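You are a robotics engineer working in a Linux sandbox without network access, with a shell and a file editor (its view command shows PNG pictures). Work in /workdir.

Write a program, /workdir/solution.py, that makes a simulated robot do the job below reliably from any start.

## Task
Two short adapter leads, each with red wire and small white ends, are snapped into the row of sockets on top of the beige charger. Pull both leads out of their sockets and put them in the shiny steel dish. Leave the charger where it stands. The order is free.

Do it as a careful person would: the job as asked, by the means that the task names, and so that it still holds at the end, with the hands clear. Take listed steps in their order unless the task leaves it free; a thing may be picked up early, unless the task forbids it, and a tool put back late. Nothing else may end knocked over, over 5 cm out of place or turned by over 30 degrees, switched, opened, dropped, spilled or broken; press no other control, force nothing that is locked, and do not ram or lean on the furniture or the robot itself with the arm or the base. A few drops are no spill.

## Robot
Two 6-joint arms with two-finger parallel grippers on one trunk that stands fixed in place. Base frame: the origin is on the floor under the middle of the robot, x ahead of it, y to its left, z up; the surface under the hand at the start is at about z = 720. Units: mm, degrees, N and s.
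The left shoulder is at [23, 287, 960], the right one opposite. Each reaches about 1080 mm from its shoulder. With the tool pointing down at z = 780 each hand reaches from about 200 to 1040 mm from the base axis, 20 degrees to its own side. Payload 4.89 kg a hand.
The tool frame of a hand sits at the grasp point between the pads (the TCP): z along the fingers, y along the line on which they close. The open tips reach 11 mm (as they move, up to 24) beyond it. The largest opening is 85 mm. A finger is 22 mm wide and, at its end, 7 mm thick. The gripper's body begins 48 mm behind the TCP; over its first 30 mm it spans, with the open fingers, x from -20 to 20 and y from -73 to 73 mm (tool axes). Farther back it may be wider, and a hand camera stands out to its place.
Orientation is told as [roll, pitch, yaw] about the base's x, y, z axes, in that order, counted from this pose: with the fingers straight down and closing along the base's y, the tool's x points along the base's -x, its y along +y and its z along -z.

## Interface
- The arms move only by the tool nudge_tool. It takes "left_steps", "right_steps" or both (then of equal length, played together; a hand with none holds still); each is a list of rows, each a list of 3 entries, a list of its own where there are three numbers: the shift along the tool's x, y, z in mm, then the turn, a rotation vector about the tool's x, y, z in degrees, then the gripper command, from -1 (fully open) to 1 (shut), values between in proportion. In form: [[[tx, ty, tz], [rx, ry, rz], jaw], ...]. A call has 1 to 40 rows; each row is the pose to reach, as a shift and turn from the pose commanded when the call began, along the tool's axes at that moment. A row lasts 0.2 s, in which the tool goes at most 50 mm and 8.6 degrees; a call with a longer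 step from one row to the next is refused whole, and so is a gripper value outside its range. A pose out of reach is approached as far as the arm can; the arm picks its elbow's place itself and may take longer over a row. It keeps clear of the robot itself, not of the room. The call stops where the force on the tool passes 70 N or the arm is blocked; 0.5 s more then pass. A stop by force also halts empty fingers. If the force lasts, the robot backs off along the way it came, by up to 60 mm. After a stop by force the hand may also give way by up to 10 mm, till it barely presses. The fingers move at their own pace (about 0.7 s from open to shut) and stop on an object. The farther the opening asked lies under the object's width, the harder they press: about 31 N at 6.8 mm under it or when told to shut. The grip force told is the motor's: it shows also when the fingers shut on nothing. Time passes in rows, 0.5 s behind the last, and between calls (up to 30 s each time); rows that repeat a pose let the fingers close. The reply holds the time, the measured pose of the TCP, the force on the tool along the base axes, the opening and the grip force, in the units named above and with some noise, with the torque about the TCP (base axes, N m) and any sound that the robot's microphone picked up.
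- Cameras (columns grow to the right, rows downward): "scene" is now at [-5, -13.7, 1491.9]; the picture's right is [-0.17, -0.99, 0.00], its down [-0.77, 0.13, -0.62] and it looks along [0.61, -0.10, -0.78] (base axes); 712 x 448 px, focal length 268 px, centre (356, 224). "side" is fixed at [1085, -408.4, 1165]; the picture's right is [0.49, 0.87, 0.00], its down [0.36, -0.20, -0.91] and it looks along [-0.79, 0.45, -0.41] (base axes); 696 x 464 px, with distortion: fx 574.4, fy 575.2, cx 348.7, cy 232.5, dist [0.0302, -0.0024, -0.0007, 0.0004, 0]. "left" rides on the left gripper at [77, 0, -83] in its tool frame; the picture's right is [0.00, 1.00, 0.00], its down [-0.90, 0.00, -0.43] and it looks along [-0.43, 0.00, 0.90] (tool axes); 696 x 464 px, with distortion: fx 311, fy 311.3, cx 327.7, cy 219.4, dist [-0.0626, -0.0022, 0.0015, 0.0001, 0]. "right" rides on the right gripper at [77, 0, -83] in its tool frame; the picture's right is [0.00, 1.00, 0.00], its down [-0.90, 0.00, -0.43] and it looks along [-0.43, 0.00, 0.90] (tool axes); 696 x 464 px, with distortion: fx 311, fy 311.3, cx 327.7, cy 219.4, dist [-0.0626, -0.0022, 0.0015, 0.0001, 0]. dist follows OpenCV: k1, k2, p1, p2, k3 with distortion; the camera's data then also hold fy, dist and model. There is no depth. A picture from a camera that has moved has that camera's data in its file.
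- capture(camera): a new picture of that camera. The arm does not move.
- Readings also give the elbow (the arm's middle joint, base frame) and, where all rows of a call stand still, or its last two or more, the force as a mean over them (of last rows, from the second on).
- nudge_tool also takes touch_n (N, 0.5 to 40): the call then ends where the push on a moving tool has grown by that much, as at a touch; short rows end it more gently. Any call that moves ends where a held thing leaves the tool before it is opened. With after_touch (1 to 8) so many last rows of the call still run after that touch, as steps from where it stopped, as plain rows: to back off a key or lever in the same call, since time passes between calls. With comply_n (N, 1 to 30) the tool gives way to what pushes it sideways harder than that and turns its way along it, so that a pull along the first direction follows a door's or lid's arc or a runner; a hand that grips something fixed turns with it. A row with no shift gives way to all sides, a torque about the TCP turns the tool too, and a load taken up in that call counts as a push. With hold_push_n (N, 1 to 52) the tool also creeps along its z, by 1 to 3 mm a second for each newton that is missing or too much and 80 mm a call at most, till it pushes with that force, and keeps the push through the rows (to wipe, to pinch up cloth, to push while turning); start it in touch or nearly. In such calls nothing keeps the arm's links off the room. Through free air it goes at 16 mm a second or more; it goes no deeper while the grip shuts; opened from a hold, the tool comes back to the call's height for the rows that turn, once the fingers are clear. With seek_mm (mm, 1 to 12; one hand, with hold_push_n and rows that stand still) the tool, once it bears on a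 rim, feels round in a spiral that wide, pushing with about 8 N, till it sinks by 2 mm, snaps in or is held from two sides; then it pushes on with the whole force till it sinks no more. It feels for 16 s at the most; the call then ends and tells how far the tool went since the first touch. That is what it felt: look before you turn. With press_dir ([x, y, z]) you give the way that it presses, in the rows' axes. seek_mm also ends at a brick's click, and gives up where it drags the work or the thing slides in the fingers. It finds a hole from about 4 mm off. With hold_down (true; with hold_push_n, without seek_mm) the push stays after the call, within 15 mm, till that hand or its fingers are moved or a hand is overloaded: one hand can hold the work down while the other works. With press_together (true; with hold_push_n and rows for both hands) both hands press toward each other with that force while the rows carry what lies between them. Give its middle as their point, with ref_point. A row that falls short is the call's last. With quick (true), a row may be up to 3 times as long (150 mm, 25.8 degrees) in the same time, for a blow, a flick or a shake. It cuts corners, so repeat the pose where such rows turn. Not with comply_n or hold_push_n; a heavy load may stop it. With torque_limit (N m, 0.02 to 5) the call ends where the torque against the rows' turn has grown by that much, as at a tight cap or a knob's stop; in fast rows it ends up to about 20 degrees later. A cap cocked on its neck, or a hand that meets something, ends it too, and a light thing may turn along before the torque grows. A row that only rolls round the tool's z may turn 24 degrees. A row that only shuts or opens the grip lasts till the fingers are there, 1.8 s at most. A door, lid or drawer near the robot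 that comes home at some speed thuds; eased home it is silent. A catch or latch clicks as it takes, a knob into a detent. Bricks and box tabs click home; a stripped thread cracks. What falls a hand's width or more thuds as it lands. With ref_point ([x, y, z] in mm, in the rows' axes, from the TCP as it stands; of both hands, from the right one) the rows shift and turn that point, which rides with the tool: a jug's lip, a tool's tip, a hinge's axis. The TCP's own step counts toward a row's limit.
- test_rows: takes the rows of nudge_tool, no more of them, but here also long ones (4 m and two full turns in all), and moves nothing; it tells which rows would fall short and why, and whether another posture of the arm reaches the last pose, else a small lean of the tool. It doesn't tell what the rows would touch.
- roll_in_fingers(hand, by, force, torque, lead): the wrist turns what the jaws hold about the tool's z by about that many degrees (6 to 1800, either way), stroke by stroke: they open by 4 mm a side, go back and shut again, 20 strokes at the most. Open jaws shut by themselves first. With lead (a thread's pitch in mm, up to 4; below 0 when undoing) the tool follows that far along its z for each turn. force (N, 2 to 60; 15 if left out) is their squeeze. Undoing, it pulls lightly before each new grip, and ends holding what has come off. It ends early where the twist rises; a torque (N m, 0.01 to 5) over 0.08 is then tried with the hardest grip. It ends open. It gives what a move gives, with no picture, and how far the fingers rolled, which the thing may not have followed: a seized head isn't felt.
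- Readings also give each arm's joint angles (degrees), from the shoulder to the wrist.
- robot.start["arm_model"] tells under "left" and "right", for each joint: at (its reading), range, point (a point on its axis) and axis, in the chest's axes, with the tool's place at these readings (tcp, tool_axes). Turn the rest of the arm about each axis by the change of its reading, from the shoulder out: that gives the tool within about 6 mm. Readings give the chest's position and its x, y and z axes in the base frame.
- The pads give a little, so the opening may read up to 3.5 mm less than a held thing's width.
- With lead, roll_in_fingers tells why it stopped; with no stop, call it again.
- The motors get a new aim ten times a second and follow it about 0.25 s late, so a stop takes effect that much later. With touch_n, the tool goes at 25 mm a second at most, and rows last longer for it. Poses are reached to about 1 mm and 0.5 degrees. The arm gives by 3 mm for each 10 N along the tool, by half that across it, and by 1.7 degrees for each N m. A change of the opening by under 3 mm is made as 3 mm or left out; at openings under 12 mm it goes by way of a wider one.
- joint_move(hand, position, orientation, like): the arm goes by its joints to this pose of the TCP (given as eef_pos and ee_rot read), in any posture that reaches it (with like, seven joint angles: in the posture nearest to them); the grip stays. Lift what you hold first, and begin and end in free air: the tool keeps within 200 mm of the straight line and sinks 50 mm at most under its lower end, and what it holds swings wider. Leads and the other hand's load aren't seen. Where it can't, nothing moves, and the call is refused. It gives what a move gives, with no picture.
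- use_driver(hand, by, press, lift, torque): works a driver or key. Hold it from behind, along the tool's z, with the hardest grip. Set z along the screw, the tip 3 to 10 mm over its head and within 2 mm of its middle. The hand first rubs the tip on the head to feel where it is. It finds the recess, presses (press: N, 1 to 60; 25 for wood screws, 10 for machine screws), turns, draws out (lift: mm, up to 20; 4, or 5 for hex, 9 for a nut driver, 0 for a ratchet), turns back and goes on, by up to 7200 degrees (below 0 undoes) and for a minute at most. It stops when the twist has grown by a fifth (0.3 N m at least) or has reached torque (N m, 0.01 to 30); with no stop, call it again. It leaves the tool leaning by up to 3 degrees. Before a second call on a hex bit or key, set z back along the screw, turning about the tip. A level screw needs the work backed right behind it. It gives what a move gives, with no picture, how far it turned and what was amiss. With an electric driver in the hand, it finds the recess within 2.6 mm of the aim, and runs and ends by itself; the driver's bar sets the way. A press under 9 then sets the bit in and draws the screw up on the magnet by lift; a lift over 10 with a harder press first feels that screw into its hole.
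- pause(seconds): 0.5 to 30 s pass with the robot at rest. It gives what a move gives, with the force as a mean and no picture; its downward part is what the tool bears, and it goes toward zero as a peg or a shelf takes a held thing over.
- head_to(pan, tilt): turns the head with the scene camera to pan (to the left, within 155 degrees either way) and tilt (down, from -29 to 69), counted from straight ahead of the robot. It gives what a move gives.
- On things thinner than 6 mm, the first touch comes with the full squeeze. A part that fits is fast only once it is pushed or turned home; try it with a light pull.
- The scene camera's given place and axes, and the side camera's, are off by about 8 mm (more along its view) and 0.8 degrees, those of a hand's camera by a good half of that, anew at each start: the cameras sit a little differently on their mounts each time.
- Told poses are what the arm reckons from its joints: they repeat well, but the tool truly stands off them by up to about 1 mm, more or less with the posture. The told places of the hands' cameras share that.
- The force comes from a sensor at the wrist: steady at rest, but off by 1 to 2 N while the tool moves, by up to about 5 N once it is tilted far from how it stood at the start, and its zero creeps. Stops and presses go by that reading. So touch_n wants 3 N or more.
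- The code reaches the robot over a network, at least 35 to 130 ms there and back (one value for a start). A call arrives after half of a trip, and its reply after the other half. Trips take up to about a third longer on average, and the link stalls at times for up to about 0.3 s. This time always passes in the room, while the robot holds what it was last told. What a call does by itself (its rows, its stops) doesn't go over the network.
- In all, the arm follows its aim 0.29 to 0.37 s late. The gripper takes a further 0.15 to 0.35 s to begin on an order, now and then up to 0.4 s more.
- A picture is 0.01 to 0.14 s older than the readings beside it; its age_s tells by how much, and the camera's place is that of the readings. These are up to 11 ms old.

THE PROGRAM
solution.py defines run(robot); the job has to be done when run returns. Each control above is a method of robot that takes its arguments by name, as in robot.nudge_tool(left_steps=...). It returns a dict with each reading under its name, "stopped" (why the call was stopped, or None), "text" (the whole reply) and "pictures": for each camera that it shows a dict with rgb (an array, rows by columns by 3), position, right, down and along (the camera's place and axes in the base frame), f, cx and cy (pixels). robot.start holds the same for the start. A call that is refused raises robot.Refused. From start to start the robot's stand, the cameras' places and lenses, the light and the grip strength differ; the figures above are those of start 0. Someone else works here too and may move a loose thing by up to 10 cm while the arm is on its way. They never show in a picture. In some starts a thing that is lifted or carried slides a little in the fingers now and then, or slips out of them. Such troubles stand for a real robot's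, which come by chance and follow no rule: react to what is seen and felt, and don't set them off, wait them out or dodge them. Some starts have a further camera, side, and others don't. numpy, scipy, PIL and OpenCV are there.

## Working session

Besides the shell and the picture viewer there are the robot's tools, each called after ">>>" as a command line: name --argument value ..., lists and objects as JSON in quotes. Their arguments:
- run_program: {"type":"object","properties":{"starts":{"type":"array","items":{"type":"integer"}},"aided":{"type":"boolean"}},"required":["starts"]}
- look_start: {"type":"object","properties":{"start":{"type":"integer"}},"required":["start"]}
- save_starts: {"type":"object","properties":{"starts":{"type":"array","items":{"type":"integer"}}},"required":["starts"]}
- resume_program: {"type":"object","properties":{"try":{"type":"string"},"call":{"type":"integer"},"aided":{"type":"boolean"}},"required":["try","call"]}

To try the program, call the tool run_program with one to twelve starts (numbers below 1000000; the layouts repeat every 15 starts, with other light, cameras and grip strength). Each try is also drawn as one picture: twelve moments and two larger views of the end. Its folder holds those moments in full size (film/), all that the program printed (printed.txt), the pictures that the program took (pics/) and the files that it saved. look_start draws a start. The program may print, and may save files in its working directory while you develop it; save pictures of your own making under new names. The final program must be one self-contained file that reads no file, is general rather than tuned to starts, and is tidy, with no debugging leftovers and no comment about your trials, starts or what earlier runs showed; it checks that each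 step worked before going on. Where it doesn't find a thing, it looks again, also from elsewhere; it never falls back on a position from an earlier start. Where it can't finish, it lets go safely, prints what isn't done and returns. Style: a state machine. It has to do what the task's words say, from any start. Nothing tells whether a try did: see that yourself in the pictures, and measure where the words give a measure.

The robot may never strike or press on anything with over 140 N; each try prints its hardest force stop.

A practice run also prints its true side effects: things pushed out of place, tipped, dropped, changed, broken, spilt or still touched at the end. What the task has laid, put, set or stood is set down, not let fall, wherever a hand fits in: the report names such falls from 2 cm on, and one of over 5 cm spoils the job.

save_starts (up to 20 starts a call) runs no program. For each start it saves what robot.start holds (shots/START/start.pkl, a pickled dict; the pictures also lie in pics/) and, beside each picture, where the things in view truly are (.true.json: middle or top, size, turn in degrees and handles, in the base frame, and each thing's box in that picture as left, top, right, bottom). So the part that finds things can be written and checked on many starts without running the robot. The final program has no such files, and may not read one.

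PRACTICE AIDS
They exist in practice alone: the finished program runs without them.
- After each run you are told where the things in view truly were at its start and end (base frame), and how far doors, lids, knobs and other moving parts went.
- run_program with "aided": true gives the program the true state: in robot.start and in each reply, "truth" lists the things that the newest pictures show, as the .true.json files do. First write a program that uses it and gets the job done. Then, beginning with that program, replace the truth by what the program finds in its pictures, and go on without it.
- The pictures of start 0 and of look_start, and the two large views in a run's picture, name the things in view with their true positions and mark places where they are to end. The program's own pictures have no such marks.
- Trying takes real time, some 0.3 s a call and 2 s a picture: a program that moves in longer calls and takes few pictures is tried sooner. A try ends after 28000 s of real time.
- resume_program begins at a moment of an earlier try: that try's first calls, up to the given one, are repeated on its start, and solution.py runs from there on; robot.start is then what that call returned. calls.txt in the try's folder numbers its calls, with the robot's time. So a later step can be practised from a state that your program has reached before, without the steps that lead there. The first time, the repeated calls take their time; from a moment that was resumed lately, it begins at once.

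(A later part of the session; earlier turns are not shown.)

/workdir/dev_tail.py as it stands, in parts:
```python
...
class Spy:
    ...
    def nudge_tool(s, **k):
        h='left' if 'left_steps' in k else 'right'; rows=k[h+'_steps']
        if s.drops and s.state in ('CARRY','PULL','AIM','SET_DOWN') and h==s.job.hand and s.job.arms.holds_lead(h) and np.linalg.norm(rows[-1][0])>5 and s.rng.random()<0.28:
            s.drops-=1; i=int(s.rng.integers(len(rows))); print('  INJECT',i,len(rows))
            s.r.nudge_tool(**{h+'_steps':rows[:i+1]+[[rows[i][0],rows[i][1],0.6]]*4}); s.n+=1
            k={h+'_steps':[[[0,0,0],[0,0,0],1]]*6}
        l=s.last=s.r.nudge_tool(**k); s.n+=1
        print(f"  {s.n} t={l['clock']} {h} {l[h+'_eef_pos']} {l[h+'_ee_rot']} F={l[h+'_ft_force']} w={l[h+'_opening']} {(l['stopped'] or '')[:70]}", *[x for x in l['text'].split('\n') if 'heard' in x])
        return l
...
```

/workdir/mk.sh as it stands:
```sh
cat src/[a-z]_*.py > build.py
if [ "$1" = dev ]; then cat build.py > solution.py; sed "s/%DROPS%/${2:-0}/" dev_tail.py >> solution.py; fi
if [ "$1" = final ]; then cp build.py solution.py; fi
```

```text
truly, at the end (base frame, mm): red adapter lead middle [607.0, -211.0, 737.0], turned 180.0 degrees; steel parts dish middle [605.0, -185.0, 741.0], turned -90.0 degrees; red adapter lead middle [606.0, -156.0, 737.0], turned -7.0 degrees; pliers middle [567.0, -482.0, 728.0], turned -85.0 degrees; sponge middle [585.0, 500.0, 736.0]; blue flight battery middle [601.0, 378.0, 733.0], turned 3.0 degrees; mug middle [585.0, 610.0, 767.0], turned 30.0 degrees; green flight battery middle [601.0, 312.0, 733.0], turned -2.0 degrees; lid middle [585.0, 730.0, 930.0], turned -90.0 degrees; cross screwdriver middle [655.0, -430.0, 735.0],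 turned -92.0 degrees; orange flight battery middle [601.0, 248.0, 733.0], turned 1.0 degrees; hex key middle [600.0, -330.0, 722.0], turned 0.0 degrees; blue battery lead middle [673.0, 388.0, 728.0]; nut driver middle [700.0, -435.0, 735.0], turned -87.0 degrees; green battery lead middle [674.0, 316.0, 728.0]; battery box catch middle [777.0, -465.0, 799.0], turned to 0.0 degrees (shut 0.0, open 90.0)
truly, parts that move: six-port charger charge key slides from 0 (shut) to 2 (open) mm: -0 at the start, -0 to -0 on the way, -0 at the end; six-port charger store key slides from 0 (shut) to 2 (open) mm: -0 at the start, -0 to -0 on the way, -0 at the end; six-port charger port two slides from 0 (shut) to 0 (open) mm: -0 at the start, -0 to -0 on the way, -0 at the end; six-port charger port three slides from 0 (shut) to 0 (open) mm: -0 at the start, -0 to -0 on the way, -0 at the end; six-port charger port five slides from 0 (shut) to 0 (open) mm: -0 at the start, -0 to -0 on the way, -0 at the end; six-port charger port six slides from 0 (shut) to 0 (open) mm: -0 at the start, -0 to -0 on the way, -0 at the end; six-port charger power inlet slides from 0 (shut) to 0 (open) mm: -0 at the start, -0 to -0 on the way, -0 at the end; kitchen scale tare button slides from 0 (shut) to 2 (open) mm: -0 at the start, -0 to -0 on the way, -0 at the end
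0 in the dish, 2 still plugged in.
1 in the dish, 1 still plugged in.
2 in the dish, 0 still plugged in.
Both leads lie in the steel dish.

start 108: the program ran to its end; ended at 204 s after 102 calls; force stops 0; side effects: none; picture: runs/023_start108/film.png
truly, at the start (base frame, mm): red adapter lead middle [396.0, 39.0, 758.0], turned -90.0 degrees; steel parts dish middle [555.0, -235.0, 741.0], turned -90.0 degrees; red adapter lead middle [396.0, 97.0, 756.0], turned -90.0 degrees; purple battery lead middle [631.0, 133.0, 728.0]; orange battery lead middle [631.0, 206.0, 728.0]; purple battery plug middle [693.0, 122.0, 724.0], turned -107.0 degrees; orange battery plug middle [694.0, 201.0, 724.0], turned -102.0 degrees; purple flight battery middle [551.0, 132.0, 733.0], turned -4.0 degrees; orange flight battery middle [551.0, 198.0, 733.0], turned 1.0 degrees; green battery lead middle [624.0, 266.0, 728.0]; green battery plug middle [687.0, 258.0, 724.0], turned -105.0 degrees; green flight battery middle [551.0, 262.0, 733.0], turned -2.0 degrees; blue battery lead middle [623.0, 338.0, 728.0]; blue battery plug middle [687.0, 336.0, 724.0], turned -100.0 degrees; six-port charger charge key middle [435.0, 92.0, 746.0], slid to -0.0 (shut 0.0, open 2.0); blue flight battery middle [551.0, 328.0, 733.0], turned 3.0 degrees
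truly, at the end (base frame, mm): red adapter lead middle [554.0, -260.0, 737.0], turned 180.0 degrees; steel parts dish middle [555.0, -235.0, 741.0], turned -90.0 degrees; red adapter lead middle [556.0, -204.0, 737.0], turned -5.0 degrees; pliers middle [517.0, -532.0, 728.0], turned -85.0 degrees; lid middle [535.0, 680.0, 930.0], turned -90.0 degrees; sponge middle [535.0, 450.0, 736.0]; mug middle [535.0, 560.0, 767.0], turned 30.0 degrees; blue flight battery middle [551.0, 328.0, 733.0], turned 3.0 degrees; cross screwdriver middle [605.0, -480.0, 735.0], turned -92.0 degrees; hex key middle [550.0, -380.0, 722.0], turned 0.0 degrees; green flight battery middle [551.0, 262.0, 733.0], turned -2.0 degrees; water bottle middle [535.0, 680.0, 826.0], turned -90.0 degrees; nut driver middle [650.0, -485.0, 735.0], turned -87.0 degrees; battery box catch middle [727.0, -515.0, 799.0], turned to 0.0 degrees (shut 0.0, open 90.0); blue battery lead middle [623.0, 338.0, 728.0]; power supply plug middle [662.0, 391.0, 724.0], turned -164.0 degrees
truly, parts that move: six-port charger charge key slides from 0 (shut) to 2 (open) mm: -0 at the start, -0 to -0 on the way, -0 at the end; six-port charger store key slides from 0 (shut) to 2 (open) mm: -0 at the start, -0 to -0 on the way, -0 at the end; six-port charger port three slides from 0 (shut) to 0 (open) mm: -0 at the start, -0 to -0 on the way, -0 at the end; six-port charger port five slides from 0 (shut) to 0 (open) mm: -0 at the start, -0 to -0 on the way, -0 at the end; six-port charger port two slides from 0 (shut) to 0 (open) mm: -0 at the start, -0 to -0 on the way, -0 at the end; six-port charger port six slides from 0 (shut) to 0 (open) mm: -0 at the start, -0 to -0 on the way, -0 at the end; six-port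 charger power inlet slides from 0 (shut) to 0 (open) mm: -0 at the start, -0 to -0 on the way, -0 at the end; kitchen scale tare button slides from 0 (shut) to 2 (open) mm: -0 at the start, -0 to -0 on the way, -0 at the end
0 in the dish, 2 still plugged in.
1 in the dish, 1 still plugged in.
2 in the dish, 0 still plugged in.
Both leads lie in the steel dish.

start 109: the program ran to its end; ended at 213 s after 104 calls; force stops 0; side effects: none; picture: runs/023_start109/film.png
truly, at the start (base frame, mm): red adapter lead middle [446.0, 139.0, 758.0], turned -90.0 degrees; steel parts dish middle [605.0, -135.0, 741.0], turned -90.0 degrees; red adapter lead middle [446.0, 197.0, 756.0], turned -90.0 degrees; hex key middle [600.0, -280.0, 722.0], turned 0.0 degrees; blue flight battery middle [601.0, 428.0, 733.0], turned 3.0 degrees; green flight battery middle [601.0, 362.0, 733.0], turned -2.0 degrees; cross screwdriver middle [655.0, -380.0, 735.0], turned -92.0 degrees; grey wash bowl middle [763.0, -185.0, 747.0], turned -90.0 degrees; blue battery lead middle [673.0, 438.0, 728.0]; sponge middle [585.0, 550.0, 736.0]; green battery lead middle [674.0, 366.0, 728.0]; battery box catch middle [777.0, -415.0, 799.0], turned to 0.0 degrees (shut 0.0, open 90.0); orange flight battery middle [601.0, 298.0, 733.0], turned 1.0 degrees; power supply plug middle [713.0, 491.0, 724.0], turned -164.0 degrees; nut driver middle [700.0, -385.0, 735.0], turned -87.0 degrees; blue battery plug middle [737.0, 436.0, 724.0], turned -100.0 degrees
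truly, at the end (base frame, mm): red adapter lead middle [604.0, -161.0, 737.0], turned 179.0 degrees; steel parts dish middle [605.0, -135.0, 741.0], turned -90.0 degrees; red adapter lead middle [607.0, -105.0, 737.0], turned -5.0 degrees; blue flight battery middle [601.0, 428.0, 733.0], turned 3.0 degrees; pliers middle [567.0, -432.0, 728.0], turned -85.0 degrees; green flight battery middle [601.0, 362.0, 733.0], turned -2.0 degrees; sponge middle [585.0, 550.0, 736.0]; orange flight battery middle [601.0, 298.0, 733.0], turned 1.0 degrees; mug middle [585.0, 660.0, 767.0], turned 30.0 degrees; blue battery lead middle [673.0, 438.0, 728.0]; purple flight battery middle [601.0, 232.0, 733.0], turned -4.0 degrees; blue lens cloth middle [558.0, -852.0, 881.0], its own corners [[457.0, -772.0, 882.0], [476.0, -948.0, 881.0], [653.0, -930.0, 882.0], [634.0, -754.0, 881.0]], 100% lying open; green battery lead middle [674.0, 366.0, 728.0]; cross screwdriver middle [655.0, -380.0, 735.0], turned -92.0 degrees; beige six-port charger middle [470.0, 150.0, 733.0], turned -90.0 degrees; nut driver middle [700.0, -385.0, 735.0], turned -87.0 degrees
truly, parts that move: battery box catch turns from 0 (shut) to 90 (open) degrees: 0 at the start, 0 to 0 on the way, 0 at the end; six-port charger port three slides from 0 (shut) to 0 (open) mm: -0 at the start, -0 to -0 on the way, -0 at the end; six-port charger port two slides from 0 (shut) to 0 (open) mm: -0 at the start, -0 to -0 on the way, -0 at the end; six-port charger port five slides from 0 (shut) to 0 (open) mm: -0 at the start, -0 to -0 on the way, -0 at the end; six-port charger port six slides from 0 (shut) to 0 (open) mm: -0 at the start, -0 to -0 on the way, -0 at the end; six-port charger power inlet slides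 from 0 (shut) to 0 (open) mm: -0 at the start, -0 to -0 on the way, -0 at the end; kitchen scale tare button slides from 0 (shut) to 2 (open) mm: -0 at the start, -0 to -0 on the way, -0 at the end; six-port charger store key slides from 0 (shut) to 2 (open) mm: -0 at the start, -0 to -0 on the way, -0 at the end
0 in the dish, 2 still plugged in.
1 in the dish, 1 still plugged in.
2 in the dish, 0 still plugged in.
Both leads lie in the steel dish.

start 110: the program ran to its end; ended at 214 s after 104 calls; force stops 0; side effects: none; picture: runs/023_start110/film.png
truly, at the start (base frame, mm): red adapter lead middle [446.0, 89.0, 758.0], turned -90.0 degrees; steel parts dish middle [605.0, -185.0, 741.0], turned -90.0 degrees; red adapter lead middle [446.0, 147.0, 756.0], turned -90.0 degrees; kitchen scale tare button middle [581.0, -51.0, 739.0], slid to -0.0 (shut 0.0, open 2.0); six-port charger port two middle [455.0, 127.0, 746.0], slid to -0.0 (shut 0.0, open 0.0); purple flight battery middle [601.0, 182.0, 733.0], turned -4.0 degrees; orange flight battery middle [601.0, 248.0, 733.0], turned 1.0 degrees; beige six-port charger middle [470.0, 100.0, 733.0], turned -90.0 degrees; hex key middle [600.0, -330.0, 722.0], turned 0.0 degrees; grey wash bowl middle [763.0, -235.0, 747.0], turned -90.0 degrees; green flight battery middle [601.0, 312.0, 733.0], turned -2.0 degrees; kitchen scale middle [670.0, 0.0, 729.0], turned -93.0 degrees; six-port charger power inlet middle [470.0, 42.0, 732.0], slid to -0.0 (shut 0.0, open 0.0); purple battery lead middle [681.0, 183.0, 728.0]; orange battery lead middle [681.0, 256.0, 728.0]; blue flight battery middle [601.0, 378.0, 733.0], turned 3.0 degrees
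truly, at the end (base frame, mm): red adapter lead middle [606.0, -211.0, 737.0], turned 179.0 degrees; steel parts dish middle [605.0, -185.0, 741.0], turned -90.0 degrees; red adapter lead middle [607.0, -153.0, 737.0], turned -4.0 degrees; pliers middle [567.0, -482.0, 728.0], turned -85.0 degrees; sponge middle [585.0, 500.0, 736.0]; blue flight battery middle [601.0, 378.0, 733.0], turned 3.0 degrees; mug middle [585.0, 610.0, 767.0], turned 30.0 degrees; green flight battery middle [601.0, 312.0, 733.0], turned -2.0 degrees; lid middle [585.0, 730.0, 930.0], turned -90.0 degrees; cross screwdriver middle [655.0, -430.0, 735.0], turned -92.0 degrees; orange flight battery middle [601.0, 248.0, 733.0], turned 1.0 degrees; hex key middle [600.0, -330.0, 722.0], turned 0.0 degrees; blue battery lead middle [673.0, 388.0, 728.0]; nut driver middle [700.0, -435.0, 735.0], turned -87.0 degrees; green battery lead middle [674.0, 316.0, 728.0]; battery box catch middle [777.0, -465.0, 799.0], turned to 0.0 degrees (shut 0.0, open 90.0)
truly, parts that move: kitchen scale tare button slides from 0 (shut) to 2 (open) mm: -0 at the start, -0 to -0 on the way, -0 at the end; six-port charger port two slides from 0 (shut) to 0 (open) mm: -0 at the start, -0 to -0 on the way, -0 at the end; six-port charger power inlet slides from 0 (shut) to 0 (open) mm: -0 at the start, -0 to -0 on the way, -0 at the end; battery box catch turns from 0 (shut) to 90 (open) degrees: 0 at the start, 0 to 0 on the way, 0 at the end; six-port charger store key slides from 0 (shut) to 2 (open) mm: -0 at the start, -0 to -0 on the way, -0 at the end; six-port charger charge key slides from 0 (shut) to 2 (open) mm: -0 at the start, -0 to -0 on the way, -0 at the end; six-port charger port three slides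 from 0 (shut) to 0 (open) mm: -0 at the start, -0 to -0 on the way, -0 at the end; six-port charger port five slides from 0 (shut) to 0 (open) mm: -0 at the start, -0 to -0 on the way, -0 at the end
0 in the dish, 2 still plugged in.
1 in the dish, 1 still plugged in.
2 in the dish, 0 still plugged in.
Both leads lie in the steel dish.

start 111: the program ran to its end; ended at 209 s after 102 calls; force stops 0; side effects: none; picture: runs/023_start111/film.png
truly, at the start (base frame, mm): red adapter lead middle [396.0, 39.0, 758.0], turned -90.0 degrees; steel parts dish middle [555.0, -235.0, 741.0], turned -90.0 degrees; red adapter lead middle [396.0, 97.0, 756.0], turned -90.0 degrees; grey wash bowl middle [713.0, -285.0, 747.0], turned -90.0 degrees; battery box catch middle [727.0, -515.0, 799.0], turned to 0.0 degrees (shut 0.0, open 90.0); hex key middle [550.0, -380.0, 722.0], turned 0.0 degrees; cross screwdriver middle [605.0, -480.0, 735.0], turned -92.0 degrees; nut driver middle [650.0, -485.0, 735.0], turned -87.0 degrees; battery box lid middle [808.0, -517.0, 792.0], turned to -0.0 degrees (shut 0.0, open 105.0); orange left-hand propeller middle [842.0, -341.0, 728.0], turned -90.0 degrees; grey spares box middle [848.0, -299.0, 732.0], turned -90.0 degrees; orange right-hand propeller middle [849.0, -263.0, 728.0], turned -90.0 degrees; green steel battery box middle [804.0, -518.0, 757.0], turned -92.0 degrees; orange flight battery middle [551.0, 198.0, 733.0], turned 1.0 degrees; purple flight battery middle [551.0, 132.0, 733.0], turned -4.0 degrees; orange battery lead middle [631.0, 206.0, 728.0]
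truly, at the end (base frame, mm): red adapter lead middle [540.0, -258.0, 737.0], turned 179.0 degrees; steel parts dish middle [555.0, -235.0, 741.0], turned -90.0 degrees; red adapter lead middle [557.0, -203.0, 737.0], turned -8.0 degrees; pliers middle [517.0, -532.0, 728.0], turned -85.0 degrees; lid middle [535.0, 680.0, 930.0], turned -90.0 degrees; sponge middle [535.0, 450.0, 736.0]; mug middle [535.0, 560.0, 767.0], turned 30.0 degrees; blue flight battery middle [551.0, 328.0, 733.0], turned 3.0 degrees; cross screwdriver middle [605.0, -480.0, 735.0], turned -92.0 degrees; hex key middle [550.0, -380.0, 722.0], turned 0.0 degrees; green flight battery middle [551.0, 262.0, 733.0], turned -2.0 degrees; water bottle middle [535.0, 680.0, 826.0], turned -90.0 degrees; nut driver middle [650.0, -485.0, 735.0], turned -87.0 degrees; battery box catch middle [727.0, -515.0, 799.0], turned to 0.0 degrees (shut 0.0, open 90.0); blue battery lead middle [623.0, 338.0, 728.0]; power supply plug middle [662.0, 391.0, 724.0], turned -164.0 degrees
truly, parts that move: battery box catch turns from 0 (shut) to 90 (open) degrees: 0 at the start, 0 to 0 on the way, 0 at the end; battery box lid turns from 0 (shut) to 105 (open) degrees: -0 at the start, -0 to -0 on the way, -0 at the end; six-port charger charge key slides from 0 (shut) to 2 (open) mm: -0 at the start, -0 to -0 on the way, -0 at the end; six-port charger store key slides from 0 (shut) to 2 (open) mm: -0 at the start, -0 to -0 on the way, -0 at the end; six-port charger power inlet slides from 0 (shut) to 0 (open) mm: -0 at the start, -0 to -0 on the way, -0 at the end; kitchen scale tare button slides from 0 (shut) to 2 (open) mm: -0 at the start, -0 to -0 on the way, -0 at the end; six-port charger port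 three slides from 0 (shut) to 0 (open) mm: -0 at the start, -0 to -0 on the way, -0 at the end; six-port charger port two slides from 0 (shut) to 0 (open) mm: -0 at the start, -0 to -0 on the way, -0 at the end
0 in the dish, 2 still plugged in.
1 in the dish, 1 still plugged in.
2 in the dish, 0 still plugged in.
Both leads lie in the steel dish.

start 112: the program ran to its end; ended at 216 s after 102 calls; force stops 0; side effects: none; picture: runs/023_start112/film.png
truly, at the start (base frame, mm): red adapter lead middle [446.0, 139.0, 758.0], turned -90.0 degrees; steel parts dish middle [605.0, -135.0, 741.0], turned -90.0 degrees; red adapter lead middle [446.0, 197.0, 756.0], turned -90.0 degrees; orange flight battery middle [601.0, 298.0, 733.0], turned 1.0 degrees; green flight battery middle [601.0, 362.0, 733.0], turned -2.0 degrees; purple flight battery middle [601.0, 232.0, 733.0], turned -4.0 degrees; blue flight battery middle [601.0, 428.0, 733.0], turned 3.0 degrees; orange battery lead middle [681.0, 306.0, 728.0]; green battery lead middle [674.0, 366.0, 728.0]; purple battery lead middle [681.0, 233.0, 728.0]; six-port charger port two middle [455.0, 177.0, 746.0], slid to -0.0 (shut 0.0, open 0.0); blue battery lead middle [673.0, 438.0, 728.0]; six-port charger port three middle [455.0, 159.0, 746.0], slid to -0.0 (shut 0.0, open 0.0); green battery plug middle [737.0, 358.0, 724.0], turned -105.0 degrees; orange battery plug middle [744.0, 301.0, 724.0], turned -102.0 degrees; beige six-port charger middle [470.0, 150.0, 733.0], turned -90.0 degrees
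truly, at the end (base frame, mm): red adapter lead middle [605.0, -160.0, 737.0], turned -177.0 degrees; steel parts dish middle [605.0, -135.0, 741.0], turned -90.0 degrees; red adapter lead middle [605.0, -104.0, 737.0], turned -4.0 degrees; pliers middle [567.0, -432.0, 728.0], turned -85.0 degrees; blue flight battery middle [601.0, 428.0, 733.0], turned 3.0 degrees; green flight battery middle [601.0, 362.0, 733.0], turned -2.0 degrees; sponge middle [585.0, 550.0, 736.0]; orange flight battery middle [601.0, 298.0, 733.0], turned 1.0 degrees; mug middle [585.0, 660.0, 767.0], turned 30.0 degrees; blue battery lead middle [673.0, 438.0, 728.0]; purple flight battery middle [601.0, 232.0, 733.0], turned -4.0 degrees; blue lens cloth middle [558.0, -852.0, 881.0], its own corners [[457.0, -772.0, 882.0], [476.0, -948.0, 881.0], [653.0, -930.0, 882.0], [634.0, -754.0, 881.0]], 100% lying open; cross screwdriver middle [655.0, -380.0, 735.0], turned -92.0 degrees; green battery lead middle [674.0, 366.0, 728.0]; nut driver middle [700.0, -385.0, 735.0], turned -87.0 degrees; lid middle [585.0, 780.0, 930.0], turned -90.0 degrees
truly, parts that move: six-port charger port two slides from 0 (shut) to 0 (open) mm: -0 at the start, -0 to -0 on the way, -0 at the end; six-port charger port three slides from 0 (shut) to 0 (open) mm: -0 at the start, -0 to -0 on the way, -0 at the end; six-port charger port five slides from 0 (shut) to 0 (open) mm: -0 at the start, -0 to -0 on the way, -0 at the end; six-port charger port six slides from 0 (shut) to 0 (open) mm: -0 at the start, -0 to -0 on the way, -0 at the end; six-port charger power inlet slides from 0 (shut) to 0 (open) mm: -0 at the start, -0 to -0 on the way, -0 at the end; kitchen scale tare button slides from 0 (shut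) to 2 (open) mm: -0 at the start, -0 to -0 on the way, -0 at the end; six-port charger store key slides from 0 (shut) to 2 (open) mm: -0 at the start, -0 to -0 on the way, -0 at the end; six-port charger charge key slides from 0 (shut) to 2 (open) mm: -0 at the start, -0 to -0 on the way, -0 at the end
0 in the dish, 2 still plugged in.
1 in the dish, 1 still plugged in.
2 in the dish, 0 still plugged in.
Both leads lie in the steel dish.
```

View /workdir/runs/023_start103/film.png

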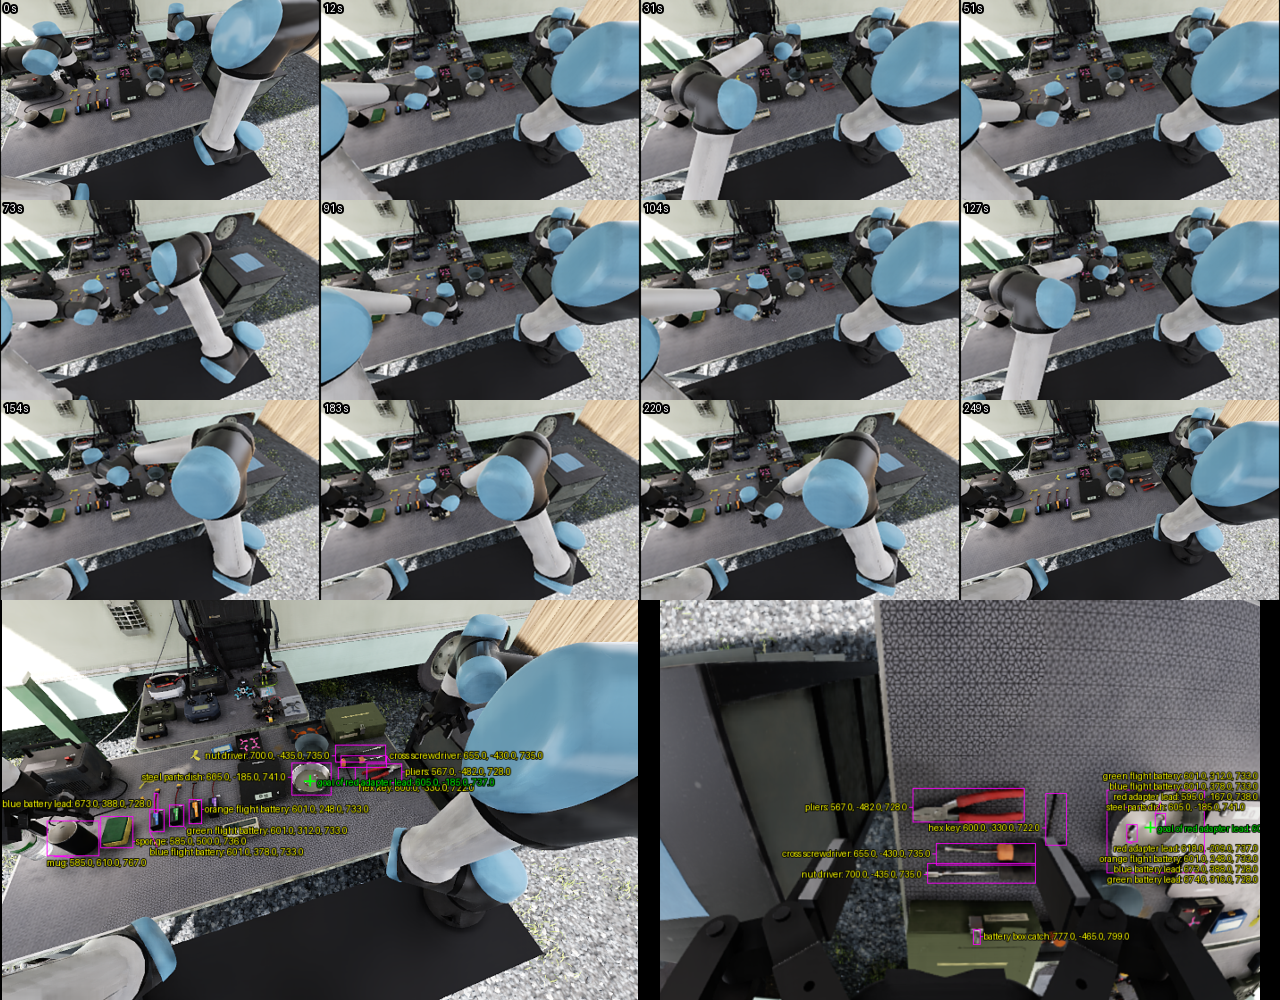

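```bash
cd /workdir && sed -i 's/s.rng.random()<0.28/s.rng.random()<0.35/' dev_tail.py && sh mk.sh dev 4
```

```text
(no output)
```

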